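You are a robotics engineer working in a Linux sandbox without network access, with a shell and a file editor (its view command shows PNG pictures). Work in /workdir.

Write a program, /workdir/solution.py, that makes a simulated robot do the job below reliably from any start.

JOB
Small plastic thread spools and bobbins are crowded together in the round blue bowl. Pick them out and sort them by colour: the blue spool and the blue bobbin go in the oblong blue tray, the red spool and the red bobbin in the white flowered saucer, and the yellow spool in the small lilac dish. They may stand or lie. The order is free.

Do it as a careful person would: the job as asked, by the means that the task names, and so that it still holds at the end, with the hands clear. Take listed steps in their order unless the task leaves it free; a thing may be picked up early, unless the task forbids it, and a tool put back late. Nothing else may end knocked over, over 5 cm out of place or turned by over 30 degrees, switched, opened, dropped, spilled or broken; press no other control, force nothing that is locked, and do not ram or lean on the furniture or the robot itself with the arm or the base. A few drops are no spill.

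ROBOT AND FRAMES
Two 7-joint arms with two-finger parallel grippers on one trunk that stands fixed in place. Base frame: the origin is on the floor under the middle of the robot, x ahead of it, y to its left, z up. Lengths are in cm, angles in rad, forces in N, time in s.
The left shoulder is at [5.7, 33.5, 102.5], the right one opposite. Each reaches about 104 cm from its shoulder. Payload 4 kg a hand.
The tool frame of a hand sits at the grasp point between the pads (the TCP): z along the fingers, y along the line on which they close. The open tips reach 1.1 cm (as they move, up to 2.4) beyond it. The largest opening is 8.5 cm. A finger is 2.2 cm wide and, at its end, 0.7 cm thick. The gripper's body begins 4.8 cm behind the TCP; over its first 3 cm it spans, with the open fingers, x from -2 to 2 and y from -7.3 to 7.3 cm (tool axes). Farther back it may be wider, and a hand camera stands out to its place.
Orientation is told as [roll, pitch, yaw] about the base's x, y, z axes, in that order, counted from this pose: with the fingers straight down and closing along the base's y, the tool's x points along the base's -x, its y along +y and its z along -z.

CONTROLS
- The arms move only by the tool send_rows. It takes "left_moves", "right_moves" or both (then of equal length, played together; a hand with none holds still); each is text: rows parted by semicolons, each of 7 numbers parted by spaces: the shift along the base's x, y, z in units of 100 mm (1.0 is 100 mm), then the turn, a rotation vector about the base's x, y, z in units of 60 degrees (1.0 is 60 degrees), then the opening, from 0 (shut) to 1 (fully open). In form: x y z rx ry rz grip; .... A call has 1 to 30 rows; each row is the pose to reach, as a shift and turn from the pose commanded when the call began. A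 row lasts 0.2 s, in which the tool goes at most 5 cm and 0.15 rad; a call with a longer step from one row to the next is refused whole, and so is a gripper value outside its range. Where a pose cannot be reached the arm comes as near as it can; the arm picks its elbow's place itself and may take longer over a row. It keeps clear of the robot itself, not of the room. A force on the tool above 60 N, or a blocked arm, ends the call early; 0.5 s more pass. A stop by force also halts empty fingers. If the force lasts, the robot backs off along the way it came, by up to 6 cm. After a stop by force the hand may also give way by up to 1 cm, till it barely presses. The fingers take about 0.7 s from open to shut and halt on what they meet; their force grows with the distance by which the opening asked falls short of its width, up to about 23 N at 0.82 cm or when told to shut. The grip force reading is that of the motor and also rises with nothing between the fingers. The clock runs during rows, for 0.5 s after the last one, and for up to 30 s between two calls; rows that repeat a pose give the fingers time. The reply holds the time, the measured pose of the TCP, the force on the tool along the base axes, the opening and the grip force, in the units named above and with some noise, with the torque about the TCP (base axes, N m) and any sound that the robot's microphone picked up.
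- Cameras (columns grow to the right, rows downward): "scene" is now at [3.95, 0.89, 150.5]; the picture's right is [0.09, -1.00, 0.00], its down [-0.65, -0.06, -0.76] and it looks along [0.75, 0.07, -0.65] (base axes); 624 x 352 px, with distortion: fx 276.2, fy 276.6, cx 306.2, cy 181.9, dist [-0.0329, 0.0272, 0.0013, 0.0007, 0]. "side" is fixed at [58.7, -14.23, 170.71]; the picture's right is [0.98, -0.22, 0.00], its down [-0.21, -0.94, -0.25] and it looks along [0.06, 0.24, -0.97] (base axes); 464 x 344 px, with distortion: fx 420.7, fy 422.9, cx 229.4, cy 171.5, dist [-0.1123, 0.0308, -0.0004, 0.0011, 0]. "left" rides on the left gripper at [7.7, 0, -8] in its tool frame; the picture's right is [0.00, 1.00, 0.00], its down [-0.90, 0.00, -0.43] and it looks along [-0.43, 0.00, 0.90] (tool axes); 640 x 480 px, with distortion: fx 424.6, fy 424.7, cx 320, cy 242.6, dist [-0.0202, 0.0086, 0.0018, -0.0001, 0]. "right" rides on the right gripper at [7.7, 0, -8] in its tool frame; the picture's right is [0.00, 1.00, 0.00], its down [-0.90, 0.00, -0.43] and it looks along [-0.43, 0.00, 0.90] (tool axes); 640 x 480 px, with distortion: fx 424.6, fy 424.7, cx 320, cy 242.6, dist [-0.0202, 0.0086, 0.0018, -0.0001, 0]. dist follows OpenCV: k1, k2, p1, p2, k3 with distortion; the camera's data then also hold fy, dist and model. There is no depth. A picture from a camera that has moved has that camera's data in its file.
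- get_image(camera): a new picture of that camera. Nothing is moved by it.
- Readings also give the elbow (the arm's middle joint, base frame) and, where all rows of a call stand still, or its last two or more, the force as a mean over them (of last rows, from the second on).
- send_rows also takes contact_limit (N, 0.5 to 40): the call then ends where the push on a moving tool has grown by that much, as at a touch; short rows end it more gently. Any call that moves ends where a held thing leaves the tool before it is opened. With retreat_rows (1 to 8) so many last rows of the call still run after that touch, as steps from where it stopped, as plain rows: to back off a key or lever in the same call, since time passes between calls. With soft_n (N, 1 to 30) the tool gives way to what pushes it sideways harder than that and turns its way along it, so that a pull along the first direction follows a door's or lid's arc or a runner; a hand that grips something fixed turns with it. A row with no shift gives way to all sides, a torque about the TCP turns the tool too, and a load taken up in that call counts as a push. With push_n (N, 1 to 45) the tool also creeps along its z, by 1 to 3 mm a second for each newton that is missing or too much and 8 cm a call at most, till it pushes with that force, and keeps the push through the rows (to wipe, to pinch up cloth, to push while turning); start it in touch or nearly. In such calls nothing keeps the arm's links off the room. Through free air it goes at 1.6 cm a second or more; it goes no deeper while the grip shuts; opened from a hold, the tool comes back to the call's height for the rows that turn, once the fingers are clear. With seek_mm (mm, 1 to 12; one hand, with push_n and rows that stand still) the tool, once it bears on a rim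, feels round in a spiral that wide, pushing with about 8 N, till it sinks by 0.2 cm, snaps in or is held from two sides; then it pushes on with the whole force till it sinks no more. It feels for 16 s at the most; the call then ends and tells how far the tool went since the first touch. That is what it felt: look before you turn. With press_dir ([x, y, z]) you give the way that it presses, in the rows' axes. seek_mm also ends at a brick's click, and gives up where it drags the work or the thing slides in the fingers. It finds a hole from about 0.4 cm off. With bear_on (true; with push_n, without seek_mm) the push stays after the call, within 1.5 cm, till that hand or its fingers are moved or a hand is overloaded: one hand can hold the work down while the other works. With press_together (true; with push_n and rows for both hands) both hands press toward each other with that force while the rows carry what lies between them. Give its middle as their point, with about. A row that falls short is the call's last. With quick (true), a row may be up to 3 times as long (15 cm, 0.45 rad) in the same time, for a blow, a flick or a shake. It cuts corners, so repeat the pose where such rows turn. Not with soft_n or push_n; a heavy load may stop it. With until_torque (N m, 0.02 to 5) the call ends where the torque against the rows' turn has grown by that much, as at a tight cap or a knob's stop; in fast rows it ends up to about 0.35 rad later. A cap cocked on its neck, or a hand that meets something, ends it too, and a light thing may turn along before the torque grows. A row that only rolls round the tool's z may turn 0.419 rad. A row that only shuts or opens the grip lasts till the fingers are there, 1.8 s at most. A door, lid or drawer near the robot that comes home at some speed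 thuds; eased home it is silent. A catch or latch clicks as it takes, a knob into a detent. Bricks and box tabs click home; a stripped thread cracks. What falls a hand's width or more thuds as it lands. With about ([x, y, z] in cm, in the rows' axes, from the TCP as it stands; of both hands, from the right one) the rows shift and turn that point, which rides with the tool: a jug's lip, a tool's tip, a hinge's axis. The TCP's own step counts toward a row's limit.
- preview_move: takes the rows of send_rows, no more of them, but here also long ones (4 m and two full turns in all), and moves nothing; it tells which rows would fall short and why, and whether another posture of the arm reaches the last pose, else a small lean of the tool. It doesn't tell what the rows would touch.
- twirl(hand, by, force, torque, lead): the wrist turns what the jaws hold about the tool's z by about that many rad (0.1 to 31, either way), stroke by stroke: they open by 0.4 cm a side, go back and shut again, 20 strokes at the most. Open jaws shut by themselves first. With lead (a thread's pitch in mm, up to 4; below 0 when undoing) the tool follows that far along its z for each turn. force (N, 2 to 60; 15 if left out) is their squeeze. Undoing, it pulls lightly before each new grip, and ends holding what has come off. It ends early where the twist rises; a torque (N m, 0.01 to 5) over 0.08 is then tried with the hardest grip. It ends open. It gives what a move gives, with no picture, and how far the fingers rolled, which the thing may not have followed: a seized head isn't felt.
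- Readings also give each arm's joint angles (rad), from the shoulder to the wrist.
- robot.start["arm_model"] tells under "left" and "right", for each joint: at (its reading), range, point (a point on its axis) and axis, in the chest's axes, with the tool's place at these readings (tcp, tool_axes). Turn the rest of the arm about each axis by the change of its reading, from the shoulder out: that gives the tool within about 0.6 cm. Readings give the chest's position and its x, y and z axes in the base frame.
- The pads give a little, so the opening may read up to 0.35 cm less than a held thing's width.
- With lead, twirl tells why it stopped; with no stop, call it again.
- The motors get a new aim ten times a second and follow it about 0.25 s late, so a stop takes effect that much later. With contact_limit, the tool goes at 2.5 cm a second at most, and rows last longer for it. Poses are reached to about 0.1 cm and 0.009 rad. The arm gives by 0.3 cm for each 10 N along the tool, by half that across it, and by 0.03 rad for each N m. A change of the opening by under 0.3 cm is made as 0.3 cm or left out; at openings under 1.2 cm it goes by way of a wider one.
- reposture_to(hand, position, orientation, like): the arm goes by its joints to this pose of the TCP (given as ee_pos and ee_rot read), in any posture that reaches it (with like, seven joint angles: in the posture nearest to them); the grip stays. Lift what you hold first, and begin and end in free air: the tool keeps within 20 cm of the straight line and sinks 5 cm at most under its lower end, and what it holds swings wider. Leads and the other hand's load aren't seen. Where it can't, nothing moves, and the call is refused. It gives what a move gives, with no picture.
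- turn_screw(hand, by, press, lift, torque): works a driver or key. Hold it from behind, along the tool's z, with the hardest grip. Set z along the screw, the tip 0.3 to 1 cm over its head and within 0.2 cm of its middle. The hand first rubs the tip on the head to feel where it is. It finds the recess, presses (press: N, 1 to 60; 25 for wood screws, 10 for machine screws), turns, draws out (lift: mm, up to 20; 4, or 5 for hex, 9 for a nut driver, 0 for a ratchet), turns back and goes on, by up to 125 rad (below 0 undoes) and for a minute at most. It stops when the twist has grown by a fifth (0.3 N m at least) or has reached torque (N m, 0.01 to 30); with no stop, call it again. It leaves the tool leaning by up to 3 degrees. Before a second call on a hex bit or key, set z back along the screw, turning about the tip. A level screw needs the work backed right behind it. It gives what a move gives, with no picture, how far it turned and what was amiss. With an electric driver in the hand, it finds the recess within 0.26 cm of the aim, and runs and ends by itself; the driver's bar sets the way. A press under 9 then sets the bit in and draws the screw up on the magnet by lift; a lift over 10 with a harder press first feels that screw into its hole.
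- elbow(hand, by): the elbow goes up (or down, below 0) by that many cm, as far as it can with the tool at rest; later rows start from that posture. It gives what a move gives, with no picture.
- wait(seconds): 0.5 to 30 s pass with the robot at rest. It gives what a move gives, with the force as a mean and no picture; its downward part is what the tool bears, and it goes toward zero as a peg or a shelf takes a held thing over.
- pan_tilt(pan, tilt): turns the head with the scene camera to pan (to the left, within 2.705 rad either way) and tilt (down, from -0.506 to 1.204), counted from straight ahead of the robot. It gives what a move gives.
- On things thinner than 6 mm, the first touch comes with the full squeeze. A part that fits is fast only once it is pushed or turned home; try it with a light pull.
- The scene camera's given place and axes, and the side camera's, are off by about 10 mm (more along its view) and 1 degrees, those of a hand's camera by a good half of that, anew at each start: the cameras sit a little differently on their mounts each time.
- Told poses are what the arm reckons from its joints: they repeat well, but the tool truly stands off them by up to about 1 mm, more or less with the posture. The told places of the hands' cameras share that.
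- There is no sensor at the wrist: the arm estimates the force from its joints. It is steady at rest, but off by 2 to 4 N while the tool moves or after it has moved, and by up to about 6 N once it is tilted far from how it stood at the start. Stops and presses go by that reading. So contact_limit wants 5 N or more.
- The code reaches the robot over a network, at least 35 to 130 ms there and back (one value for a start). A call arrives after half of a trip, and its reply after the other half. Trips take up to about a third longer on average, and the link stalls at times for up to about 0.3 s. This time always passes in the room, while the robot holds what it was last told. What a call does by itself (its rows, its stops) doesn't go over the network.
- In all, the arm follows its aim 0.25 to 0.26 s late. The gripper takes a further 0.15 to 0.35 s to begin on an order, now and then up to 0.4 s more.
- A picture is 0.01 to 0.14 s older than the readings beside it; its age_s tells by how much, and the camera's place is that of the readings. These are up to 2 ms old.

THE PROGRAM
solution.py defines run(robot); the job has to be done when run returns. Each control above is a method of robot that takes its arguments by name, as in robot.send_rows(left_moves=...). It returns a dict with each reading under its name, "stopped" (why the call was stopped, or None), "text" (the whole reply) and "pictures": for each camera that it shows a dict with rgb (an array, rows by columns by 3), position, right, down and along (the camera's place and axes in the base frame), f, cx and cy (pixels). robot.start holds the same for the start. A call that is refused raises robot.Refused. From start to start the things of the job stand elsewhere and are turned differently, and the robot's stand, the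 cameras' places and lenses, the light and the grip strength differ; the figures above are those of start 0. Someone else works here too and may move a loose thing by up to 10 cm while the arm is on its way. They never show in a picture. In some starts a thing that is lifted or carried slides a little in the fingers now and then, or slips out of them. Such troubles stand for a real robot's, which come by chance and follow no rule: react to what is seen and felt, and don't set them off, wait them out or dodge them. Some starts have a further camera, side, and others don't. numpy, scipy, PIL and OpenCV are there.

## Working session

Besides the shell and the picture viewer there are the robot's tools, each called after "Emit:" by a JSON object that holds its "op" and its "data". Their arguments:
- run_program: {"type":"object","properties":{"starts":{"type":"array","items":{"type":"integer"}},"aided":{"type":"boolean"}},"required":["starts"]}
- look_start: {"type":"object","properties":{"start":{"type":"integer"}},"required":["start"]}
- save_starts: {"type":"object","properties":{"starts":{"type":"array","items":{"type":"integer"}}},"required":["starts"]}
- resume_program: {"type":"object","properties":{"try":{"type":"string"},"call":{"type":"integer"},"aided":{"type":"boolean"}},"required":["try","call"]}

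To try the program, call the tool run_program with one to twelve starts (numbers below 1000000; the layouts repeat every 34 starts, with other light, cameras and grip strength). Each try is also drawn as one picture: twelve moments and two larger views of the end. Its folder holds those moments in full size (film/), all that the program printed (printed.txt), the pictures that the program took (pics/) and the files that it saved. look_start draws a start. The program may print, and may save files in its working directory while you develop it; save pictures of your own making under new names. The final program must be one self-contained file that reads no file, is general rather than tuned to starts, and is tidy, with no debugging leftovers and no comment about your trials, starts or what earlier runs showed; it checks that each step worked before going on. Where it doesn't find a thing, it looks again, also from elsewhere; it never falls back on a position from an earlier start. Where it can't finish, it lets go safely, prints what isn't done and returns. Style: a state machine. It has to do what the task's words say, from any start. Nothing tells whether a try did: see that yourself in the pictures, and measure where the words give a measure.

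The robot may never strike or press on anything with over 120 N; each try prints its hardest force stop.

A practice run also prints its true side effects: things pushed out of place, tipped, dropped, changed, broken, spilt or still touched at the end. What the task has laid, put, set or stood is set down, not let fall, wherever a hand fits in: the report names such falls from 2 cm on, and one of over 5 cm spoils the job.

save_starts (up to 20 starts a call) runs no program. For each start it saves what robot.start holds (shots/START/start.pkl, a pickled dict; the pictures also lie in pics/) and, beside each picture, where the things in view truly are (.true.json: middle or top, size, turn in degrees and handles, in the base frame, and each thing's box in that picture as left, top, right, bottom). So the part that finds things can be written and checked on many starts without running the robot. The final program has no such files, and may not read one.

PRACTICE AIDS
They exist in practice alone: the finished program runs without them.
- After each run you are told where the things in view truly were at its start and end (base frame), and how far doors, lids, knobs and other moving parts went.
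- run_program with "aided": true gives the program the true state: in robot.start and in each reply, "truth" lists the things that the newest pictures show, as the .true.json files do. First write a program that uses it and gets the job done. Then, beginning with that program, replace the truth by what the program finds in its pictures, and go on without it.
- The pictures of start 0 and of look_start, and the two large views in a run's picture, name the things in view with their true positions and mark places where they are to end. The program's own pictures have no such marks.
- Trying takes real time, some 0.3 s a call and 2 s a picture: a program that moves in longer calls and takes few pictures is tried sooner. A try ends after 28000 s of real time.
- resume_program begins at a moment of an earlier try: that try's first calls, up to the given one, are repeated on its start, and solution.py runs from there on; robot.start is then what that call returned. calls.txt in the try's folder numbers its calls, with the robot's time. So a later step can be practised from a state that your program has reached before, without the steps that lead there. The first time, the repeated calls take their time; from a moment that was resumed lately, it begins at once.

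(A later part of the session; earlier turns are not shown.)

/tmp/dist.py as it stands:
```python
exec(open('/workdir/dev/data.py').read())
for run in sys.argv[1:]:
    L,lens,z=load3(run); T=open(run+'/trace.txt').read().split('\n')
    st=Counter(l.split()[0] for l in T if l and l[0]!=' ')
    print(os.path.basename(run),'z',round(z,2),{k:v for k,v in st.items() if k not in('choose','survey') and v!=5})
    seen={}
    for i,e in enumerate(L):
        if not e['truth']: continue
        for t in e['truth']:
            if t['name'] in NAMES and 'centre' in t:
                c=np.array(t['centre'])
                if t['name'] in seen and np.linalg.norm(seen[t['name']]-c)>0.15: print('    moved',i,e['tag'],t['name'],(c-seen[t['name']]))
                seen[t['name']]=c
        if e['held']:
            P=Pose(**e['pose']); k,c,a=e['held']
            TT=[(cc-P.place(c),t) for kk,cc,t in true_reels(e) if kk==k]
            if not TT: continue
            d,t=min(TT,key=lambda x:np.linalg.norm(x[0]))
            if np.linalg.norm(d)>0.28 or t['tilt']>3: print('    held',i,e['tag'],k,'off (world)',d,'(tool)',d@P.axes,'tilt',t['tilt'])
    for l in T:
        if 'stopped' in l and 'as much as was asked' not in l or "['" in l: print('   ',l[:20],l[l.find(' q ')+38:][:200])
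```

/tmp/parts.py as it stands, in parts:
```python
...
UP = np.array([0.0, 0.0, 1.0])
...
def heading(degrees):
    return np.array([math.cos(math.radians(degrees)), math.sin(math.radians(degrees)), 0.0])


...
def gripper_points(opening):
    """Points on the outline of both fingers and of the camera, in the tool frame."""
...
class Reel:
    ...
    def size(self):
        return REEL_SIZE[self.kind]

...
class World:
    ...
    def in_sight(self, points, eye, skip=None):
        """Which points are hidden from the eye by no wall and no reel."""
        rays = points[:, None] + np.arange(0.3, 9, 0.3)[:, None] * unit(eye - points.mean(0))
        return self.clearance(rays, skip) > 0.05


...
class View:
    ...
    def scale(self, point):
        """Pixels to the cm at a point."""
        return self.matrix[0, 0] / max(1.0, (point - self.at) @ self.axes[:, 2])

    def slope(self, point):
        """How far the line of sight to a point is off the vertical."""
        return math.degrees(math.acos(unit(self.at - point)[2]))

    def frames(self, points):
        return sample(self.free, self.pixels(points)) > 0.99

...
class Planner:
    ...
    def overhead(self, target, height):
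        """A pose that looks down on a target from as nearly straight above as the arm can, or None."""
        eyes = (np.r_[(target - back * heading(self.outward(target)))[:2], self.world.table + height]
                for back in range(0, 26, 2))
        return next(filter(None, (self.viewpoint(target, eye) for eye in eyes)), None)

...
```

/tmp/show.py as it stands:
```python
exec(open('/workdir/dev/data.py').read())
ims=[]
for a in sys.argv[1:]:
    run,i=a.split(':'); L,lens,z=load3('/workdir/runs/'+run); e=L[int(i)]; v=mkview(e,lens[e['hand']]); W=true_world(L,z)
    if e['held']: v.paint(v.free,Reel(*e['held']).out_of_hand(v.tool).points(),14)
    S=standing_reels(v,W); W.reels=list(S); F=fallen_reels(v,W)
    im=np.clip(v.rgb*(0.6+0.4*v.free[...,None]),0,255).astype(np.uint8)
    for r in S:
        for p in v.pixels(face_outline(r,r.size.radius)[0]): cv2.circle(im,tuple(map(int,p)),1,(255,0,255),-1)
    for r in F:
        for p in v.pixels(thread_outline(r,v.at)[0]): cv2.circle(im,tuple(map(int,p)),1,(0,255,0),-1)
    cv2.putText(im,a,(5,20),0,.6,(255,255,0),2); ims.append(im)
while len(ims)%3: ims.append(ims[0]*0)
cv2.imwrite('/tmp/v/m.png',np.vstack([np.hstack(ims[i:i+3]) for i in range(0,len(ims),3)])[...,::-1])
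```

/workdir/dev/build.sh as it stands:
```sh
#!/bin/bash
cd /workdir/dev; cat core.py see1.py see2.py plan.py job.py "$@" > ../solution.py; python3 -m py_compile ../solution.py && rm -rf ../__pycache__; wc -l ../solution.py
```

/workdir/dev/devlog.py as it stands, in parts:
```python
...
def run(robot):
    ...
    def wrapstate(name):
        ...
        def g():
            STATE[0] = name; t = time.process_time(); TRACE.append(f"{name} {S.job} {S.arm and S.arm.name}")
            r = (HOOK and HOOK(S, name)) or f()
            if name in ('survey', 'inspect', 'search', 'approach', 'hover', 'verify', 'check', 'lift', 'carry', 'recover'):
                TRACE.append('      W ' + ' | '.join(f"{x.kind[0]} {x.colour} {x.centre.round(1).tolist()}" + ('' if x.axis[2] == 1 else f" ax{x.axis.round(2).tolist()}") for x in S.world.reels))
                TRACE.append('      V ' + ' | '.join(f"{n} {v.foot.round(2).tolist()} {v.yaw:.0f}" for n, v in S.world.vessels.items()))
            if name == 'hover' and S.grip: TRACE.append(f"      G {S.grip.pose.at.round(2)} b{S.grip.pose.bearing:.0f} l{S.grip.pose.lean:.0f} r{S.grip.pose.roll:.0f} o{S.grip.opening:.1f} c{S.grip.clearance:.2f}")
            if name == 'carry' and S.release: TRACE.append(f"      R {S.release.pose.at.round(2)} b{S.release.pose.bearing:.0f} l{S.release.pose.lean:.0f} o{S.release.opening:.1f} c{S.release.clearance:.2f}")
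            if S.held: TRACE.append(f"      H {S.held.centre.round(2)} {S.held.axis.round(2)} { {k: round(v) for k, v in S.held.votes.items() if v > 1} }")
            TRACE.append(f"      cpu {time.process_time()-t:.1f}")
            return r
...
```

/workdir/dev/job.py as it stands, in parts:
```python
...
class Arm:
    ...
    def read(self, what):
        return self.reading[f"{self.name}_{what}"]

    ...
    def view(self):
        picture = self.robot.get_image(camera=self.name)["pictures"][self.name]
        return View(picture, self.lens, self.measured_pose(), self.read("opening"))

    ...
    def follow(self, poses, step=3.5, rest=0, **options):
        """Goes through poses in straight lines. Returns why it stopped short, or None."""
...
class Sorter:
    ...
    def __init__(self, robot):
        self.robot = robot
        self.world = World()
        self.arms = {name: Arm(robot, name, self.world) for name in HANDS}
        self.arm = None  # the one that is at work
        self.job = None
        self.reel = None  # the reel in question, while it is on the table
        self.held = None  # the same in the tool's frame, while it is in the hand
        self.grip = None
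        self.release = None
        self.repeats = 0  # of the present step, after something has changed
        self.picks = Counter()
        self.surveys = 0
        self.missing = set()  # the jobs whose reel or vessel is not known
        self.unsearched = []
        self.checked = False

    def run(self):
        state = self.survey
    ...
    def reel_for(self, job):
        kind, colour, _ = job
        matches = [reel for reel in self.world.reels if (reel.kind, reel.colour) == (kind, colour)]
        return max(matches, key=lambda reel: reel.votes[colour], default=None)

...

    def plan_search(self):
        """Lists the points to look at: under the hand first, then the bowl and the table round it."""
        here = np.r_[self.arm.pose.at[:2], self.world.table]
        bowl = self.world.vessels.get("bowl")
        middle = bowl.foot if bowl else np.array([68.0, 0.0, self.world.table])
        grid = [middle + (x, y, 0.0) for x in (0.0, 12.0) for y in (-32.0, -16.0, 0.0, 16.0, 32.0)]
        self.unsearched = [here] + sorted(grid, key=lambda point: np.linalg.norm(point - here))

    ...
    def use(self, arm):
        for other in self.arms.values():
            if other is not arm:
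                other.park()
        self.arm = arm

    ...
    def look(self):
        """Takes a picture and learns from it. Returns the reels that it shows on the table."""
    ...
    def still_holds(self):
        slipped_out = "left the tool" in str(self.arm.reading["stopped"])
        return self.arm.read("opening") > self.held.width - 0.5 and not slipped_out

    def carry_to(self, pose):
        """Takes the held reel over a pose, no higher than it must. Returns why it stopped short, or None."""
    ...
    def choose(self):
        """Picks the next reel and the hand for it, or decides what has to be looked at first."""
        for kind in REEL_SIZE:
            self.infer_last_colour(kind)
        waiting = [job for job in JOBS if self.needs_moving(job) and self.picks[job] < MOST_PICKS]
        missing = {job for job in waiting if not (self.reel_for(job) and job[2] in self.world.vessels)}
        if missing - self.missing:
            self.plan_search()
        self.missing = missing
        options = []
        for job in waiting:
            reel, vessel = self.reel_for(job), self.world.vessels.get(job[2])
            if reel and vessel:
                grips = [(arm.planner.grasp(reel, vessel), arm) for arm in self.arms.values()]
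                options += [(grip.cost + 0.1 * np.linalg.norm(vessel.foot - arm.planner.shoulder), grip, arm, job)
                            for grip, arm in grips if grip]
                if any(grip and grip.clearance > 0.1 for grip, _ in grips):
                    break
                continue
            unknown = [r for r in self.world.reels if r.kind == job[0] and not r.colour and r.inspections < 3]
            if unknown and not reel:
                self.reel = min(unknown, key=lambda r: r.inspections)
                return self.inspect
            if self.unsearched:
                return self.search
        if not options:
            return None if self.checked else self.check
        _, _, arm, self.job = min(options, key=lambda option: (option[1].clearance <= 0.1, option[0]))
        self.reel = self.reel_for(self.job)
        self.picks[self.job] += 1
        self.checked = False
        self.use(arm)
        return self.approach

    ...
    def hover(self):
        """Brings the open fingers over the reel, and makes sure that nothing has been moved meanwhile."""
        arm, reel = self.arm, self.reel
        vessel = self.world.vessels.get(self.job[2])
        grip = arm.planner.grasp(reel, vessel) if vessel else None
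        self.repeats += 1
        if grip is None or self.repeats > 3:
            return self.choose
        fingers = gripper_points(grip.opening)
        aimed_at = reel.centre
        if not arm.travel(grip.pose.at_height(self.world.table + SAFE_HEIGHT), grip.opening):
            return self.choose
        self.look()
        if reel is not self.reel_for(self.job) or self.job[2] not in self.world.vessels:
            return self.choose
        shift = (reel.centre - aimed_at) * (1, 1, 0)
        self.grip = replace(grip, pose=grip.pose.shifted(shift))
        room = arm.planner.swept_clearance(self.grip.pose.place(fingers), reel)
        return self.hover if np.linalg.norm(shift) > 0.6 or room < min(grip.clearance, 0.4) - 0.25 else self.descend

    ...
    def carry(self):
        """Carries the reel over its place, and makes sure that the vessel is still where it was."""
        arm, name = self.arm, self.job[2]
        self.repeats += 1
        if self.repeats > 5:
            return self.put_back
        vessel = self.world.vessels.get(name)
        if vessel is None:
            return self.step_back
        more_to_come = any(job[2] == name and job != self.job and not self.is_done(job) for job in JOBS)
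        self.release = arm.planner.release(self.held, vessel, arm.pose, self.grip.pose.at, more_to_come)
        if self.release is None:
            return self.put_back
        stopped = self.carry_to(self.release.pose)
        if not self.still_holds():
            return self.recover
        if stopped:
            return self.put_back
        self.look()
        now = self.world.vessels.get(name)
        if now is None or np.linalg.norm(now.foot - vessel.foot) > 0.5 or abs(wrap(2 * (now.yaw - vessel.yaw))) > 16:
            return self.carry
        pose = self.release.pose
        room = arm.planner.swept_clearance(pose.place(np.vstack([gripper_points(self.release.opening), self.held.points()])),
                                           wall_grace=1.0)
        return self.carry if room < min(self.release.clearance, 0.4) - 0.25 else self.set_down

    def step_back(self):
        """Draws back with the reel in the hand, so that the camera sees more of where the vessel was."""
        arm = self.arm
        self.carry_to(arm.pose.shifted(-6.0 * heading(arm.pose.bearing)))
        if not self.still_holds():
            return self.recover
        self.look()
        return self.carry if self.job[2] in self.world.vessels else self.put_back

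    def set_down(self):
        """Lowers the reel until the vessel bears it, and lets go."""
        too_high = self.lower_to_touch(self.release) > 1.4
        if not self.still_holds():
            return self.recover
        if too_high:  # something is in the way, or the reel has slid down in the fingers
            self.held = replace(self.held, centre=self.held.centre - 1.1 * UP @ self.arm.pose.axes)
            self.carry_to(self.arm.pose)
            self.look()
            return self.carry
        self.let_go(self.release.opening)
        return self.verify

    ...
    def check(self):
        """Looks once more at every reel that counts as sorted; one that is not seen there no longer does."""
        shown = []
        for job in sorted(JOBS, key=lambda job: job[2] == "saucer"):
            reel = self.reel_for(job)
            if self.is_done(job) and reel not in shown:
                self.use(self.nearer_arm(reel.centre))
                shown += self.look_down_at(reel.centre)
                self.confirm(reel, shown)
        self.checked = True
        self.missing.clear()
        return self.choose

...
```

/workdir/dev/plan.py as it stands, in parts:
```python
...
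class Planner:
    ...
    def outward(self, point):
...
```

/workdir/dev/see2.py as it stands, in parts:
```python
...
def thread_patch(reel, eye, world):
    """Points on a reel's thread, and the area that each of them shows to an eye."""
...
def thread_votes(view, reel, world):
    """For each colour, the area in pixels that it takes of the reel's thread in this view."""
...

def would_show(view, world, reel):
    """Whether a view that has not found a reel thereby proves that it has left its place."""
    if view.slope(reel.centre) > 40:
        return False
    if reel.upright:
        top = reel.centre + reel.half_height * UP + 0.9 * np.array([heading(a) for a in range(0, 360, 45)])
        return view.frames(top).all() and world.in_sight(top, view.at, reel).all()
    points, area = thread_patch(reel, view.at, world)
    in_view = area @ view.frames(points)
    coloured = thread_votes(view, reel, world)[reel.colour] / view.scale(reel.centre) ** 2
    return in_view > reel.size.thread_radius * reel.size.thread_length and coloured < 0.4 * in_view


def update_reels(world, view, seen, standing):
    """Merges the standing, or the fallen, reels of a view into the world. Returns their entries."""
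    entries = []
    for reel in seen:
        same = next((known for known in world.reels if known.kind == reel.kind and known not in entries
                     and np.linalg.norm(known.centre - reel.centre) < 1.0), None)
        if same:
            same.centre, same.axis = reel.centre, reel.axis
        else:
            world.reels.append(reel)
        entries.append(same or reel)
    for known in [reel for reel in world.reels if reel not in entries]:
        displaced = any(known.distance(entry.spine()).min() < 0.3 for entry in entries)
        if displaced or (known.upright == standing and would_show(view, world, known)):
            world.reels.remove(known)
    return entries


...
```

```bash
cd /workdir/dev; python3 - <<'E'
def sub(f,a,b):
    s=open(f).read(); assert s.count(a)==1,(f,a,s.count(a)); open(f,'w').write(s.replace(a,b))

s=open('see2.py').read()
i=s.index('def would_show('); j=s.index('def update_reels(')
s=s[:i]+'''def proves_gone(view, world, reel):
    """Whether a view that has not found a reel shows its place plainly, and none of its thread there."""
    points, area = thread_patch(reel, view.at, world)
    in_view = area @ view.frames(points)
    coloured = thread_votes(view, reel, world)[reel.colour] / view.scale(reel.centre) ** 2
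    half_side = reel.size.thread_radius * reel.size.thread_length
    if view.slope(reel.centre) > 40 or coloured > max(0.4 * in_view, 0.1 * half_side):
        return False
    if not reel.upright:
        return in_view > half_side
    top = reel.centre + reel.half_height * UP + 0.9 * np.array([heading(a) for a in range(0, 360, 45)])
    return view.frames(top).all() and world.in_sight(top, view.at, reel).all()


'''+s[j:]
s=s.replace('would_show(view, world, known)','proves_gone(view, world, known)')
open('see2.py','w').write(s)

sub('job.py','''        self.missing = set()  # the jobs whose reel or vessel is not known
        self.unsearched = []
''','''        self.unsearched = None  # the rest of the present search, once one has begun
''')
sub('job.py','''        self.release = None
        self.repeats''','''        self.release = None
        self.goal = None  # where the reel's vessel was last known to be
        self.repeats''')
sub('job.py','''    def plan_search(self):
        """Lists the points to look at: under the hand first, then the bowl and the table round it."""
''','''    def search_points(self):
        """The points to look at for what is missing: under the hand first, then the table round the bowl."""
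''')
sub('job.py','''        self.unsearched = [here] + sorted(''','''        return [here] + sorted(''')
sub('job.py','''        missing = {job for job in waiting if not (self.reel_for(job) and job[2] in self.world.vessels)}
        if missing - self.missing:
            self.plan_search()
        self.missing = missing
''','')
sub('job.py','''            if self.unsearched:
                return self.search
''','''            if self.unsearched is None:
                self.unsearched = self.search_points()
            if self.unsearched:
                return self.search
''')
sub('job.py','''        self.checked = False
        self.use(arm)
''','''        self.checked, self.unsearched = False, None
        self.use(arm)
''')
sub('job.py','''        self.checked = True
        self.missing.clear()
''','''        self.checked, self.unsearched = True, None
''')
sub('job.py','''        fingers = gripper_points(grip.opening)
        aimed_at = reel.centre
''','''        fingers = gripper_points(grip.opening)
        aimed_at, self.goal = reel.centre, vessel.foot
''')
sub('job.py','''        if vessel is None:
            return self.step_back
''','''        if vessel is None or np.linalg.norm(vessel.foot - self.goal) > 1.5:
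            return self.look_again
''')
s=open('job.py').read()
i=s.index('    def step_back(self):'); j=s.index('    def set_down(self):')
s=s[:i]+'''    def look_again(self):
        """Something has changed at the vessel: looks down on it and its contents, the reel in the hand."""
        name = self.job[2]
        if name in self.world.vessels:
            self.goal = self.world.vessels[name].foot
        pose = self.arm.planner.overhead(self.goal, 26.0)
        if pose and not self.carry_to(pose):
            self.arm.follow([pose], step=2.0, rest=2)
        if not self.still_holds():
            return self.recover
        self.look()
        return self.carry if name in self.world.vessels else self.put_back

'''+s[j:]
open('job.py','w').write(s)
sub('job.py','''            self.carry_to(self.arm.pose)
            self.look()
            return self.carry
''','''            return self.look_again
''')
sub('job.py','if self.repeats > 5:','if self.repeats > 7:')
s=open('devlog.py').read().replace('step_back','look_again').replace("'carry', 'recover')","'carry', 'recover', 'look_again')"); open('devlog.py','w').write(s)
E
cd ..; dev/build.sh devlog.py shift.py
```

```text
1499 ../solution.py
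```

Emit:
{"op": "run_program", "data": {"starts": [59,64,60,57,65,66], "aided": true}}

```text
start 59: the program ran to its end; ended at 274 s after 149 calls; force stops 0; side effects: none; picture: runs/019_start59/film.png
truly, at the start (base frame, cm): thread spool middle [64.4, -2.9, 78.1], turned -90.0 degrees; bobbin tray top [65.8, -26.0, 75.2], turned 21.0 degrees; thread spool middle [64.4, 2.5, 78.1], turned -90.0 degrees; pin saucer top [65.0, 19.9, 75.6], turned -16.0 degrees; thread spool middle [66.7, -0.2, 78.1], turned -90.0 degrees; lilac dish top [77.0, -5.2, 75.4], turned -90.0 degrees; wound bobbin middle [61.5, -1.8, 76.0], turned -90.0 degrees; wound bobbin middle [61.5, 1.4, 76.0], turned -90.0 degrees; bobbin tray middle [65.8, -26.0, 75.8], turned 21.0 degrees; button bowl middle [64.0, -0.2, 76.7], turned -90.0 degrees; flowered saucer middle [65.0, 19.9, 76.4], turned -16.0 degrees; lilac dish middle [77.0, -5.2, 76.1], turned -90.0 degrees
truly, at the end (base frame, cm): thread spool middle [65.5, -28.8, 78.1], turned -153.0 degrees; bobbin tray top [65.8, -26.0, 75.2], turned 21.0 degrees; thread spool middle [64.9, 21.6, 78.4], turned -33.0 degrees; pin saucer top [65.0, 19.9, 75.6], turned -16.0 degrees; thread spool middle [76.9, -5.3, 78.1], turned -68.0 degrees; lilac dish top [77.0, -5.2, 75.4], turned -90.0 degrees; wound bobbin middle [65.4, -25.1, 76.0], turned 174.0 degrees; wound bobbin middle [64.9, 17.8, 76.2], turned -129.0 degrees; bobbin tray middle [65.8, -26.0, 75.8], turned 21.0 degrees; flowered saucer middle [65.0, 19.9, 76.4], turned -16.0 degrees
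shift approach ('spool', 'blue') bowl [-4.8 -4. ]
shift hover ('spool', 'red') bowl [-2.8 -2.5]
shift hover ('spool', 'yellow') bowl [ 1.5 -6.3]
shift check None tray [ 2.7 -9.2]
All five are sorted.

start 64: the program ran to its end; ended at 250 s after 137 calls; force stops 0; side effects: none; picture: runs/019_start64/film.png
truly, at the start (base frame, cm): thread spool middle [64.4, -2.9, 78.1], turned -90.0 degrees; bobbin tray top [68.0, -19.7, 75.2], turned 75.0 degrees; thread spool middle [64.4, 2.5, 78.1], turned -90.0 degrees; pin saucer top [70.6, 23.5, 75.6], turned -172.0 degrees; thread spool middle [66.7, -0.2, 78.1], turned -90.0 degrees; lilac dish top [75.8, -2.1, 75.4], turned -162.0 degrees; wound bobbin middle [61.5, -1.8, 76.0], turned -90.0 degrees; wound bobbin middle [61.5, 1.4, 76.0], turned -90.0 degrees; bobbin tray middle [68.0, -19.7, 75.8], turned 75.0 degrees; flowered saucer middle [70.6, 23.5, 76.4], turned -172.0 degrees; button bowl middle [64.0, -0.2, 76.7], turned -90.0 degrees
truly, at the end (base frame, cm): thread spool middle [68.9, -21.3, 78.1], turned -133.0 degrees; bobbin tray top [68.0, -19.7, 75.2], turned 75.0 degrees; thread spool middle [70.7, 25.3, 78.4], turned -29.0 degrees; pin saucer top [70.6, 23.5, 75.6], turned -172.0 degrees; thread spool middle [75.8, -2.2, 78.1], turned -66.0 degrees; lilac dish top [75.8, -2.1, 75.4], turned -162.0 degrees; wound bobbin middle [65.7, -19.3, 76.0], turned -135.0 degrees; wound bobbin middle [70.6, 21.6, 76.2], turned -125.0 degrees; flowered saucer middle [70.6, 23.5, 76.4], turned -172.0 degrees; bobbin tray middle [68.0, -19.7, 75.8], turned 75.0 degrees
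shift approach ('spool', 'blue') bowl [-3.3 -7.3]
shift carry ('spool', 'yellow') dish [-1.7  4.1]
shift carry ('bobbin', 'red') saucer [ 1.7 -4.9]
shift check None saucer [4.3 3.5]
All five are sorted.

start 60: the program ran to its end; ended at 327 s after 181 calls; force stops 0; side effects: none; picture: runs/019_start60/film.png
truly, at the start (base frame, cm): thread spool middle [64.4, -2.9, 78.1], turned -90.0 degrees; bobbin tray top [66.4, -20.0, 75.2], turned 44.0 degrees; thread spool middle [64.4, 2.5, 78.1], turned -90.0 degrees; pin saucer top [65.4, 23.7, 75.6], turned 72.0 degrees; thread spool middle [66.7, -0.2, 78.1], turned -90.0 degrees; lilac dish top [76.6, -4.7, 75.4], turned 100.0 degrees; wound bobbin middle [61.5, -1.8, 76.0], turned -90.0 degrees; wound bobbin middle [61.5, 1.4, 76.0], turned -90.0 degrees; flowered saucer middle [65.4, 23.7, 76.4], turned 72.0 degrees; bobbin tray middle [66.4, -20.0, 75.8], turned 44.0 degrees; button bowl middle [64.0, -0.2, 76.7], turned -90.0 degrees; thread spool middle [77.5, 9.8, 77.7], turned -90.0 degrees; lilac dish middle [76.6, -4.7, 76.1], turned 100.0 degrees; lint roller middle [85.0, 37.0, 77.6], turned -87.0 degrees
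truly, at the end (base frame, cm): thread spool middle [67.1, -22.4, 78.1], turned -133.0 degrees; bobbin tray top [66.4, -20.0, 75.2], turned 44.0 degrees; thread spool middle [65.5, 25.7, 78.4], turned -30.0 degrees; pin saucer top [65.4, 23.7, 75.6], turned 72.0 degrees; thread spool middle [76.6, -4.6, 78.1], turned -82.0 degrees; lilac dish top [76.6, -4.7, 75.4], turned 100.0 degrees; wound bobbin middle [65.3, -19.1, 76.0], turned -164.0 degrees; wound bobbin middle [65.4, 21.8, 76.2], turned -125.0 degrees; flowered saucer middle [65.4, 23.7, 76.4], turned 72.0 degrees; bobbin tray middle [66.4, -20.0, 75.8], turned 44.0 degrees
shift carry ('spool', 'blue') tray [1.8 7.9]
shift carry ('spool', 'red') saucer [-1.  -6.9]
shift carry ('spool', 'yellow') dish [ 5.4 -6.8]
shift check None tray [-5.5  5.8]
All five are sorted.

start 57: the program ran to its end; ended at 259 s after 139 calls; force stops 0; side effects: none; picture: runs/019_start57/film.png
truly, at the start (base frame, cm): thread spool middle [74.4, -2.9, 78.1], turned -90.0 degrees; bobbin tray top [79.7, -21.3, 75.2], turned 45.0 degrees; thread spool middle [74.4, 2.5, 78.1], turned -90.0 degrees; pin saucer top [74.1, 19.6, 75.6], turned -74.0 degrees; thread spool middle [76.7, -0.2, 78.1], turned -90.0 degrees; lilac dish top [87.0, -5.2, 75.4], turned -90.0 degrees; wound bobbin middle [71.5, -1.8, 76.0], turned -90.0 degrees; wound bobbin middle [71.5, 1.4, 76.0], turned -90.0 degrees; bobbin tray middle [79.7, -21.3, 75.8], turned 45.0 degrees; button bowl middle [74.0, -0.2, 76.7], turned -90.0 degrees; flowered saucer middle [74.1, 19.6, 76.4], turned -74.0 degrees
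truly, at the end (base frame, cm): thread spool middle [80.6, -23.9, 78.1], turned -143.0 degrees; bobbin tray top [79.7, -21.3, 75.2], turned 45.0 degrees; thread spool middle [74.0, 21.4, 78.4], turned -39.0 degrees; pin saucer top [74.1, 19.6, 75.6], turned -74.0 degrees; thread spool middle [87.0, -5.2, 78.1], turned -71.0 degrees; lilac dish top [87.0, -5.2, 75.4], turned -90.0 degrees; wound bobbin middle [78.0, -19.7, 76.0], turned -167.0 degrees; wound bobbin middle [74.0, 17.5, 76.2], turned -128.0 degrees; flowered saucer middle [74.1, 19.6, 76.4], turned -74.0 degrees
shift carry ('spool', 'red') saucer [-1.3  6.8]
shift carry ('spool', 'yellow') dish [-3.5 -5.2]
shift carry ('bobbin', 'blue') tray [-6.9 -1.7]
shift check None tray [-6.3 -6. ]
All five are sorted.

start 65: the program ran to its end; ended at 288 s after 151 calls; force stops 0; side effects: none; picture: runs/019_start65/film.png
truly, at the start (base frame, cm): thread spool middle [69.4, -2.9, 78.1], turned -90.0 degrees; bobbin tray top [68.3, -16.4, 75.2], turned -113.0 degrees; thread spool middle [69.4, 2.5, 78.1], turned -90.0 degrees; pin saucer top [70.0, 25.2, 75.6], turned -44.0 degrees; thread spool middle [71.7, -0.2, 78.1], turned -90.0 degrees; lilac dish top [81.4, -2.2, 75.4], turned 41.0 degrees; wound bobbin middle [66.5, -1.8, 76.0], turned -90.0 degrees; wound bobbin middle [66.5, 1.4, 76.0], turned -90.0 degrees; flowered saucer middle [70.0, 25.2, 76.4], turned -44.0 degrees; bobbin tray middle [68.3, -16.4, 75.8], turned -113.0 degrees; button bowl middle [69.0, -0.2, 76.7], turned -90.0 degrees
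truly, at the end (base frame, cm): thread spool middle [68.8, -18.0, 78.1], turned -144.0 degrees; bobbin tray top [68.3, -16.4, 75.2], turned -113.0 degrees; thread spool middle [69.8, 27.0, 78.4], turned -28.0 degrees; pin saucer top [70.0, 25.2, 75.6], turned -44.0 degrees; thread spool middle [81.5, -2.2, 78.1], turned -68.0 degrees; lilac dish top [81.4, -2.2, 75.4], turned 41.0 degrees; wound bobbin middle [66.2, -15.8, 76.0], turned -140.0 degrees; wound bobbin middle [70.0, 23.2, 76.2], turned -124.0 degrees; flowered saucer middle [70.0, 25.2, 76.4], turned -44.0 degrees; bobbin tray middle [68.3, -16.4, 75.8], turned -113.0 degrees
shift carry ('spool', 'blue') tray [ 1.7 -5.6]
shift carry ('bobbin', 'red') saucer [-4.4  8. ]
shift carry ('bobbin', 'blue') tray [7.  4.2]
shift check None tray [-7.1  4.5]
All five are sorted.

start 66: the program ran to its end; ended at 239 s after 127 calls; force stops 0; side effects: none; picture: runs/019_start66/film.png
truly, at the start (base frame, cm): thread spool middle [74.4, -7.9, 78.1], turned -90.0 degrees; bobbin tray top [79.3, -25.1, 75.2], turned 18.0 degrees; thread spool middle [74.4, -2.5, 78.1], turned -90.0 degrees; pin saucer top [77.5, 18.2, 75.6], turned -110.0 degrees; thread spool middle [76.7, -5.2, 78.1], turned -90.0 degrees; lilac dish top [87.0, -10.2, 75.4], turned -90.0 degrees; wound bobbin middle [71.5, -6.8, 76.0], turned -90.0 degrees; wound bobbin middle [71.5, -3.6, 76.0], turned -90.0 degrees; bobbin tray middle [79.3, -25.1, 75.8], turned 18.0 degrees; button bowl middle [74.0, -5.2, 76.7], turned -90.0 degrees; flowered saucer middle [77.5, 18.2, 76.4], turned -110.0 degrees
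truly, at the end (base frame, cm): thread spool middle [80.0, -27.4, 78.1], turned -152.0 degrees; bobbin tray top [79.3, -25.1, 75.2], turned 18.0 degrees; thread spool middle [77.3, 20.0, 78.4], turned -34.0 degrees; pin saucer top [77.5, 18.2, 75.6], turned -110.0 degrees; thread spool middle [86.9, -10.1, 78.1], turned -74.0 degrees; lilac dish top [87.0, -10.2, 75.4], turned -90.0 degrees; wound bobbin middle [78.9, -23.9, 76.0], turned -148.0 degrees; wound bobbin middle [76.1, 16.7, 76.2], turned -4.0 degrees
shift verify ('spool', 'blue') tray [-2.7  3.6]
shift hover ('spool', 'yellow') bowl [-5.6  1. ]
shift verify ('bobbin', 'blue') tray [ 5.1 -4.4]
shift check None tray [-1.2 -4.4]
All five are sorted.
```

```bash
cd /workdir; dev/build.sh; awk 'length>110 {print FILENAME": "FNR": "length}' solution.py | wc -l; awk 'length>115 {print FNR": "$0}' solution.py; python3 -m pyflakes solution.py 2>&1 | head -5; python3 - <<'E'
import ast,re,collections
src=open('/workdir/solution.py').read(); t=ast.parse(src)
names=[n.name for n in ast.walk(t) if isinstance(n,(ast.FunctionDef,ast.ClassDef))]
names+=[n.id for n in ast.walk(t) if isinstance(n,ast.Name) and isinstance(n.ctx,ast.Store)]
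names+=[n.attr for n in ast.walk(t) if isinstance(n,ast.Attribute) and isinstance(n.ctx,ast.Store)]
names+=[a.asname or a.name for n in ast.walk(t) if isinstance(n,(ast.Import,ast.ImportFrom)) for a in n.names]
print([n for n in set(names) if len(re.findall(r'\b'+n+r'\b',src))<2])
for f in ast.walk(t):
    if isinstance(f,ast.FunctionDef):
        st={n.id for n in ast.walk(f) if isinstance(n,ast.Name) and isinstance(n.ctx,ast.Store)}|{a.arg for a in f.args.args}
        ld={n.id for n in ast.walk(f) if isinstance(n,ast.Name) and isinstance(n.ctx,ast.Load)}
        if st-ld-{'_'}: print(f.name,st-ld-{'_'})
E
grep -n -i -E "start [0-9]|trial|earlier|debug|truth|aided" solution.py; sed -n '/^class Sorter/,/# ---- knowledge/p;/def choose/,/def inspect/p;/def carry(self)/,/def put_back/p' solution.py
```

```text
1425 ../solution.py
17
321:         self.threads = {colour: np.float32((np.abs(wrap(hue - middle)) < leeway) & (saturation > least) & (value > 0.06))
1285:         return self.hover if np.linalg.norm(shift) > 0.6 or room < min(grip.clearance, 0.4) - 0.25 else self.descend
1345:         if now is None or np.linalg.norm(now.foot - vessel.foot) > 0.5 or abs(wrap(2 * (now.yaw - vessel.yaw))) > 16:
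1348:         room = arm.planner.swept_clearance(pose.place(np.vstack([gripper_points(self.release.opening), self.held.points()])),
python3.13: No module named pyflakes
[]
class Sorter:
    """The state machine. Each state is a method that returns the next state, or None at the end."""

    def __init__(self, robot):
        self.robot = robot
        self.world = World()
        self.arms = {name: Arm(robot, name, self.world) for name in HANDS}
        self.arm = None  # the one that is at work
        self.job = None
        self.reel = None  # the reel in question, while it is on the table
        self.held = None  # the same in the tool's frame, while it is in the hand
        self.grip = None
        self.release = None
        self.goal = None  # where the reel's vessel was last known to be
        self.repeats = 0  # of the present step, after something has changed
        self.picks = Counter()
        self.surveys = 0
        self.unsearched = None  # the rest of the present search, once one has begun
        self.checked = False

    def run(self):
        state = self.survey
        try:
            for _ in range(MOST_STATES):
                state = state()
                if state is None:
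                    break
        except self.robot.Refused as refusal:
            print("The robot refused a call:", refusal)
        self.finish()

    # ---- knowledge
    def choose(self):
        """Picks the next reel and the hand for it, or decides what has to be looked at first."""
        for kind in REEL_SIZE:
            self.infer_last_colour(kind)
        waiting = [job for job in JOBS if self.needs_moving(job) and self.picks[job] < MOST_PICKS]
        options = []
        for job in waiting:
            reel, vessel = self.reel_for(job), self.world.vessels.get(job[2])
            if reel and vessel:
                grips = [(arm.planner.grasp(reel, vessel), arm) for arm in self.arms.values()]
                options += [(grip.cost + 0.1 * np.linalg.norm(vessel.foot - arm.planner.shoulder), grip, arm, job)
                            for grip, arm in grips if grip]
                if any(grip and grip.clearance > 0.1 for grip, _ in grips):
                    break
                continue
            unknown = [r for r in self.world.reels if r.kind == job[0] and not r.colour and r.inspections < 3]
            if unknown and not reel:
                self.reel = min(unknown, key=lambda r: r.inspections)
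                return self.inspect
            if self.unsearched is None:
                self.unsearched = self.search_points()
            if self.unsearched:
                return self.search
        if not options:
            return None if self.checked else self.check
        _, _, arm, self.job = min(options, key=lambda option: (option[1].clearance <= 0.1, option[0]))
        self.reel = self.reel_for(self.job)
        self.picks[self.job] += 1
        self.checked, self.unsearched = False, None
        self.use(arm)
        return self.approach

    def inspect(self):
    def carry(self):
        """Carries the reel over its place, and makes sure that the vessel is still where it was."""
        arm, name = self.arm, self.job[2]
        self.repeats += 1
        if self.repeats > 7:
            return self.put_back
        vessel = self.world.vessels.get(name)
        if vessel is None or np.linalg.norm(vessel.foot - self.goal) > 1.5:
            return self.look_again
        more_to_come = any(job[2] == name and job != self.job and not self.is_done(job) for job in JOBS)
        self.release = arm.planner.release(self.held, vessel, arm.pose, self.grip.pose.at, more_to_come)
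        if self.release is None:
            return self.put_back
        stopped = self.carry_to(self.release.pose)
        if not self.still_holds():
            return self.recover
        if stopped:
            return self.put_back
        self.look()
        now = self.world.vessels.get(name)
        if now is None or np.linalg.norm(now.foot - vessel.foot) > 0.5 or abs(wrap(2 * (now.yaw - vessel.yaw))) > 16:
            return self.carry
        pose = self.release.pose
        room = arm.planner.swept_clearance(pose.place(np.vstack([gripper_points(self.release.opening), self.held.points()])),
                                           wall_grace=1.0)
        return self.carry if room < min(self.release.clearance, 0.4) - 0.25 else self.set_down

    def look_again(self):
        """Something has changed at the vessel: looks down on it and its contents, the reel in the hand."""
        name = self.job[2]
        if name in self.world.vessels:
            self.goal = self.world.vessels[name].foot
        pose = self.arm.planner.overhead(self.goal, 26.0)
        if pose and not self.carry_to(pose):
            self.arm.follow([pose], step=2.0, rest=2)
        if not self.still_holds():
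            return self.recover
        self.look()
        return self.carry if name in self.world.vessels else self.put_back

    def set_down(self):
        """Lowers the reel until the vessel bears it, and lets go."""
        too_high = self.lower_to_touch(self.release) > 1.4
        if not self.still_holds():
            return self.recover
        if too_high:  # something is in the way, or the reel has slid down in the fingers
            self.held = replace(self.held, centre=self.held.centre - 1.1 * UP @ self.arm.pose.axes)
            return self.look_again
        self.let_go(self.release.opening)
        return self.verify

    def put_back(self):
```

```bash
cd /workdir; python3 /tmp/dist.py runs/018_* runs/019_* | cut -c1-200; python3 - <<'E'
import re,glob
# contact height relative to the plan, and openings while held
import numpy as np
D={'spool':[], 'bobbin':[]}
for r in glob.glob('/workdir/runs/01[689]_*/trace.txt')+glob.glob('/workdir/runs/009_*/trace.txt'):
    L=open(r).read().split('\n')
    for i,l in enumerate(L):
        if l.startswith('set_down'):
            R=[x for x in L[i-5:i] if x.strip().startswith('R ')]
            z=float(re.findall(r'\[([^\]]*)\]',R[-1])[0].split()[2])
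            c=[x for x in L[i+1:i+3] if 'stopped' in x]
            zc=float(re.findall(r'pos \[([^\]]*)\]',c[0])[0].split(',')[2]) if c else np.nan
            D['spool' if 'spool' in l else 'bobbin'].append(zc-z)
            if not abs(zc-z)<0.35: print(r[14:26],l,round(zc-z,2))
for k,v in D.items(): print(k,len(v),np.nanpercentile(v,[0,5,50,95,100]).round(2))
E
```

```text
018_start57 z 74.9 {'approach': 6, 'hover': 6, 'descend': 6, 'grasp': 6, 'lift': 6, 'carry': 9, 'verify': 6, 'SHIFT': 4, 'step_back': 1, 'put_back': 1, 'search': 3, 'check': 1, 'inspect': 1}
    held 44 carry bobbin off (world) [ 0.07 -0.03  0.14] (tool) [ 0.09 -0.03 -0.12] tilt 8
018_start58 z 74.94 {'approach': 9, 'hover': 6, 'descend': 6, 'grasp': 6, 'lift': 6, 'carry': 6, 'verify': 6, 'SHIFT': 4, 'put_back': 1, 'inspect': 3, 'check': 2}
    held 42 carry bobbin off (world) [0.01 0.06 0.  ] (tool) [ 0.01 -0.06  0.  ] tilt 8
018_start59 z 74.95 {'approach': 8, 'SHIFT': 4, 'hover': 7, 'search': 103, 'inspect': 1, 'check': 1}
    held 29 lift spool off (world) [ 0.23 -0.14  0.12] (tool) [ 0.25  0.14 -0.06] tilt 0
    held 30 carry spool off (world) [ 0.28 -0.05  0.1 ] (tool) [ 0.26  0.15 -0.03] tilt 0
018_start60 z 74.89 {'approach': 7, 'hover': 7, 'descend': 7, 'grasp': 7, 'lift': 7, 'carry': 10, 'SHIFT': 4, 'step_back': 2, 'verify': 7, 'put_back': 2, 'search': 3, 'check': 1, 'inspect': 1}
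    held 48 carry bobbin off (world) [-0.04 -0.03  0.36] (tool) [ 0.02  0.05 -0.36] tilt 0
018_start61 z 74.92 {'approach': 8, 'hover': 6, 'descend': 6, 'grasp': 6, 'lift': 6, 'carry': 8, 'SHIFT': 4, 'verify': 6, 'step_back': 1, 'put_back': 1, 'search': 3, 'check': 2, 'inspect': 1}
    held 30 carry bobbin off (world) [ 0.05 -0.04  0.09] (tool) [ 0.03 -0.04 -0.1 ] tilt 8
    held 35 carry bobbin off (world) [-0.04 -0.01 -0.02] (tool) [-0.04  0.01  0.01] tilt 8
    held 36 step_back bobbin off (world) [-0.   -0.05  0.02] (tool) [ 0.    0.05 -0.02] tilt 8
    held 44 carry bobbin off (world) [-0.11 -0.06  0.14] (tool) [-0.09  0.05 -0.16] tilt 8
018_start62 z 74.92 {'approach': 6, 'carry': 6, 'SHIFT': 4, 'search': 2, 'inspect': 2, 'check': 1}
    held 14 carry spool off (world) [-0.25 -0.08  0.11] (tool) [-0.22  0.01 -0.17] tilt 0
    held 38 carry bobbin off (world) [-0.26 -0.03  0.09] (tool) [-0.23  0.02 -0.15] tilt 8
018_start63 z 75.01 {'approach': 9, 'hover': 7, 'descend': 7, 'grasp': 6, 'lift': 6, 'carry': 6, 'set_down': 6, 'verify': 6, 'SHIFT': 4, 'inspect': 4, 'check': 1}
    held 34 carry bobbin off (world) [ 0.05 -0.15  0.07] (tool) [-0.15  0.05 -0.07] tilt 8
018_start64 z 74.92 {'approach': 7, 'SHIFT': 4, 'hover': 6, 'descend': 6, 'grasp': 6, 'lift': 6, 'carry': 12, 'set_down': 8, 'verify': 6, 'step_back': 2, 'inspect': 1, 'check': 1}
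    held 34 set_down bobbin off (world) [-0.07  0.11  1.23] (tool) [-0.12  0.05 -1.23] tilt 0
    held 35 carry bobbin off (world) [-0.09 -0.02  1.18] (tool) [-0.08  0.03 -1.18] tilt 0
    held 36 set_down bobbin off (world) [-0.06 -0.01  2.28] (tool) [-0.06  0.02 -2.28] tilt 0
    held 37 carry bobbin off (world) [-0.08  0.1   2.35] (tool) [-0.1  -0.09 -2.35] tilt 0
    held 41 lift spool off (world) [-0.24  0.16  0.75] (tool) [ 0.08 -0.01 -0.8 ] tilt 70
    held 42 carry spool off (world) [-0.16  0.26  0.81] (tool) [ 0.06 -0.02 -0.86] tilt 70
019_start57 z 74.95 {'carry': 11, 'SHIFT': 4, 'look_again': 6, 'inspect': 2, 'check': 1}
    held 18 look_again spool off (world) [-0.02 -0.07 -0.01] (tool) [-0.02  0.07  0.01] tilt 10
    held 19 look_again spool off (world) [-0.07 -0.04 -0.07] (tool) [-0.08  0.05  0.03] tilt 10
    held 25 look_again spool off (world) [0.09 0.03 0.09] (tool) [ 0.12 -0.   -0.04] tilt 5
    held 26 look_again spool off (world) [0.07 0.04 0.12] (tool) [ 0.12 -0.02 -0.07] tilt 5
    held 38 look_again bobbin off (world) [0.1  0.   0.09] (tool) [ 0.13  0.01 -0.04] tilt 20
    held 39 look_again bobbin off (world) [ 0.11 -0.05  0.08] (tool) [ 0.13  0.07 -0.03] tilt 20
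    held 40 carry bobbin off (world) [ 0.07 -0.08  0.15] (tool) [ 0.14  0.   -0.12] tilt 8
019_start59 z 74.94 {'approach': 8, 'SHIFT': 4, 'hover': 7, 'search': 10, 'inspect': 1, 'check': 1}
019_start60 z 74.9 {'approach': 8, 'hover': 8, 'descend': 8, 'grasp': 8, 'lift': 8, 'carry': 8, 'SHIFT': 4, 'look_again': 3, 'put_back': 3, 'verify': 8, 'search': 4, 'check': 1, 'inspect': 1}
    held 13 look_again spool off (world) [-0.13 -0.1   0.05] (tool) [-0.11  0.05 -0.11] tilt 15
    held 18 lift spool off (world) [-0.09 -0.22  0.2 ] (tool) [-0.2  -0.01 -0.24] tilt 0
    held 24 look_again spool off (world) [ 0.08 -0.04  0.12] (tool) [ 0.13  0.01 -0.07] tilt 20
    held 37 look_again spool off (world) [-0.02 -0.09  0.14] (tool) [ 0.02  0.08 -0.15] tilt 10
019_start64 z 74.91 {'approach': 6, 'SHIFT': 4, 'carry': 9, 'look_again': 4, 'inspect': 2, 'check': 1, 'search': 1}
    held 24 look_again spool off (world) [-0.   -0.12  0.07] (tool) [-0.02  0.11 -0.09] tilt 10
    held 25 look_again spool off (world) [-0.01 -0.16  0.1 ] (tool) [-0.03  0.14 -0.13] tilt 10
    held 31 look_again bobbin off (world) [-0.07  0.02  0.06] (tool) [-0.04 -0.   -0.09] tilt 25
    held 32 look_again bobbin off (world) [-0.06  0.01  0.02] (tool) [-0.05  0.   -0.04] tilt 25
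019_start65 z 74.91 {'approach': 6, 'hover': 6, 'descend': 6, 'grasp': 6, 'lift': 6, 'carry': 10, 'SHIFT': 4, 'verify': 6, 'put_back': 1, 'search': 1, 'check': 1, 'inspect': 1}
    held 13 look_again spool off (world) [ 0.06 -0.08  0.08] (tool) [ 0.08  0.09 -0.05] tilt 20
    held 14 look_again spool off (world) [ 0.07 -0.02  0.09] (tool) [ 0.09  0.03 -0.06] tilt 20
    held 15 carry spool off (world) [-0.06 -0.09  0.41] (tool) [-0.04  0.08 -0.42] tilt 1
    held 20 carry spool off (world) [-0.24 -0.03  0.47] (tool) [-0.19  0.05 -0.49] tilt 1
    held 30 look_again bobbin off (world) [-0.12 -0.02 -0.07] (tool) [-0.14  0.02  0.01] tilt 25
    held 31 look_again bobbin off (world) [-0.1   0.02 -0.05] (tool) [-0.12 -0.    0.  ] tilt 25
    held 37 look_again bobbin off (world) [0.19 0.05 0.16] (tool) [ 0.24  0.01 -0.06] tilt 20
019_start66 z 74.92 {'approach': 6, 'hover': 6, 'SHIFT': 4, 'inspect': 3, 'check': 1}
    held 36 carry bobbin off (world) [-0.09  0.07  0.03] (tool) [-0.09  0.03 -0.06] tilt 8
016_start38/ set_down ('spool', 'red', 'saucer') left 0.5
018_start64/ set_down ('bobbin', 'red', 'saucer') left 2.82
018_start64/ set_down ('bobbin', 'red', 'saucer') left 1.88
018_start64/ set_down ('bobbin', 'red', 'saucer') left 0.76
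018_start64/ set_down ('spool', 'red', 'saucer') left 0.39
spool 115 [-0.29 -0.06  0.04  0.23  0.5 ]
bobbin 79 [-0.21 -0.02  0.11  0.25  2.82]
```

```bash
cd /workdir; python3 /tmp/show.py 019_start60:13 019_start60:24 019_start60:37; python3 -c "
import cv2; im=cv2.imread('/tmp/v/m.png'); cv2.imwrite('/tmp/v/m.png',cv2.resize(im,None,fx=.7,fy=.7))"
```

```text
(no output)
```

View /tmp/v/m.png

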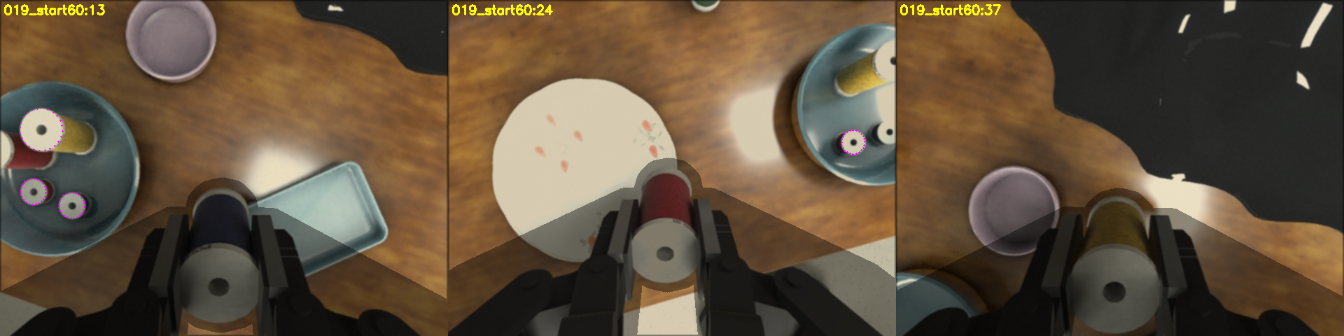

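```bash
cd /workdir/dev; python3 - <<'E'
def sub(f,a,b):
    s=open(f).read(); assert s.count(a)==1,(f,a,s.count(a)); open(f,'w').write(s.replace(a,b))
sub('job.py','''        name = self.job[2]
        if name in self.world.vessels:
            self.goal = self.world.vessels[name].foot
        pose = self.arm.planner.overhead(self.goal, 26.0)
        if pose and not self.carry_to(pose):
            self.arm.follow([pose], step=2.0, rest=2)
''','''        arm, name = self.arm, self.job[2]
        if name in self.world.vessels:
            self.goal = self.world.vessels[name].foot
        pose = arm.planner.overhead(self.goal - 5.0 * heading(arm.planner.outward(self.goal)), 28.0)
        if pose and not self.carry_to(pose):
            arm.follow([pose], step=2.0, rest=2)
''')
E
awk 'length>110 {print FILENAME": "FNR": "$0}' core.py see1.py see2.py plan.py job.py
```

```text
core.py: 252:         """The least distance from points (the last but one axis) to any reel or, with some grace, any wall."""
see1.py: 55:         self.threads = {colour: np.float32((np.abs(wrap(hue - middle)) < leeway) & (saturation > least) & (value > 0.06))
see1.py: 171:         gaps = [(a.on_level(in_a, x[-1]) - b.on_level(in_b, x[-1]))[:, :2].ravel() * min(1, 4 / len(in_a) ** 0.5)
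see2.py: 70:         inside, around = ((part / part.sum()).astype(np.float32) for part in (out < 0, (out > 0) & (out < 1.4)))
see2.py: 156:     return Counter({colour: area @ sample(mask, view.pixels(points)) for colour, mask in view.threads.items()})
see2.py: 252:         patches = cv2.morphologyEx(np.uint8(view.threads[colour] * open_ground), cv2.MORPH_OPEN, np.ones((3, 3)))
plan.py: 132:                 gaps = self.swept_clearance(pose.place(gripper_points(width + margin)) + offsets[:, None], reel)
plan.py: 144:             attitudes = [(slope + tilt, 0, abs(tilt)) for tilt in ((0,) if held.kind == "spool" else (0, 8, -8))]
plan.py: 148:                          for lean in np.clip(level + np.array([0, 12, -12]), -15, 50) for roll in (0, -12, 12)]
plan.py: 176:                 merit = 10 * min(gap, 0.8) + min(gap, 1.4) + 30 * min(finger_gap - 0.3, 0) + margin - 8 * short
job.py: 43:             turn = math.hypot(pose.bearing - last.bearing, abs(pose.lean - last.lean) + abs(pose.roll - last.roll))
job.py: 53:             if self.reading["stopped"] or np.linalg.norm(measured.at - self.pose.at) > 0.6 or turn_missed > 0.08:
job.py: 93:                                                        orientation=orientation.tolist(), like=posture.tolist())
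job.py: 268:                 options += [(grip.cost + 0.1 * np.linalg.norm(vessel.foot - arm.planner.shoulder), grip, arm, job)
job.py: 330:         return self.hover if np.linalg.norm(shift) > 0.6 or room < min(grip.clearance, 0.4) - 0.25 else self.descend
job.py: 390:         if now is None or np.linalg.norm(now.foot - vessel.foot) > 0.5 or abs(wrap(2 * (now.yaw - vessel.yaw))) > 16:
job.py: 393:         room = arm.planner.swept_clearance(pose.place(np.vstack([gripper_points(self.release.opening), self.held.points()])),
```

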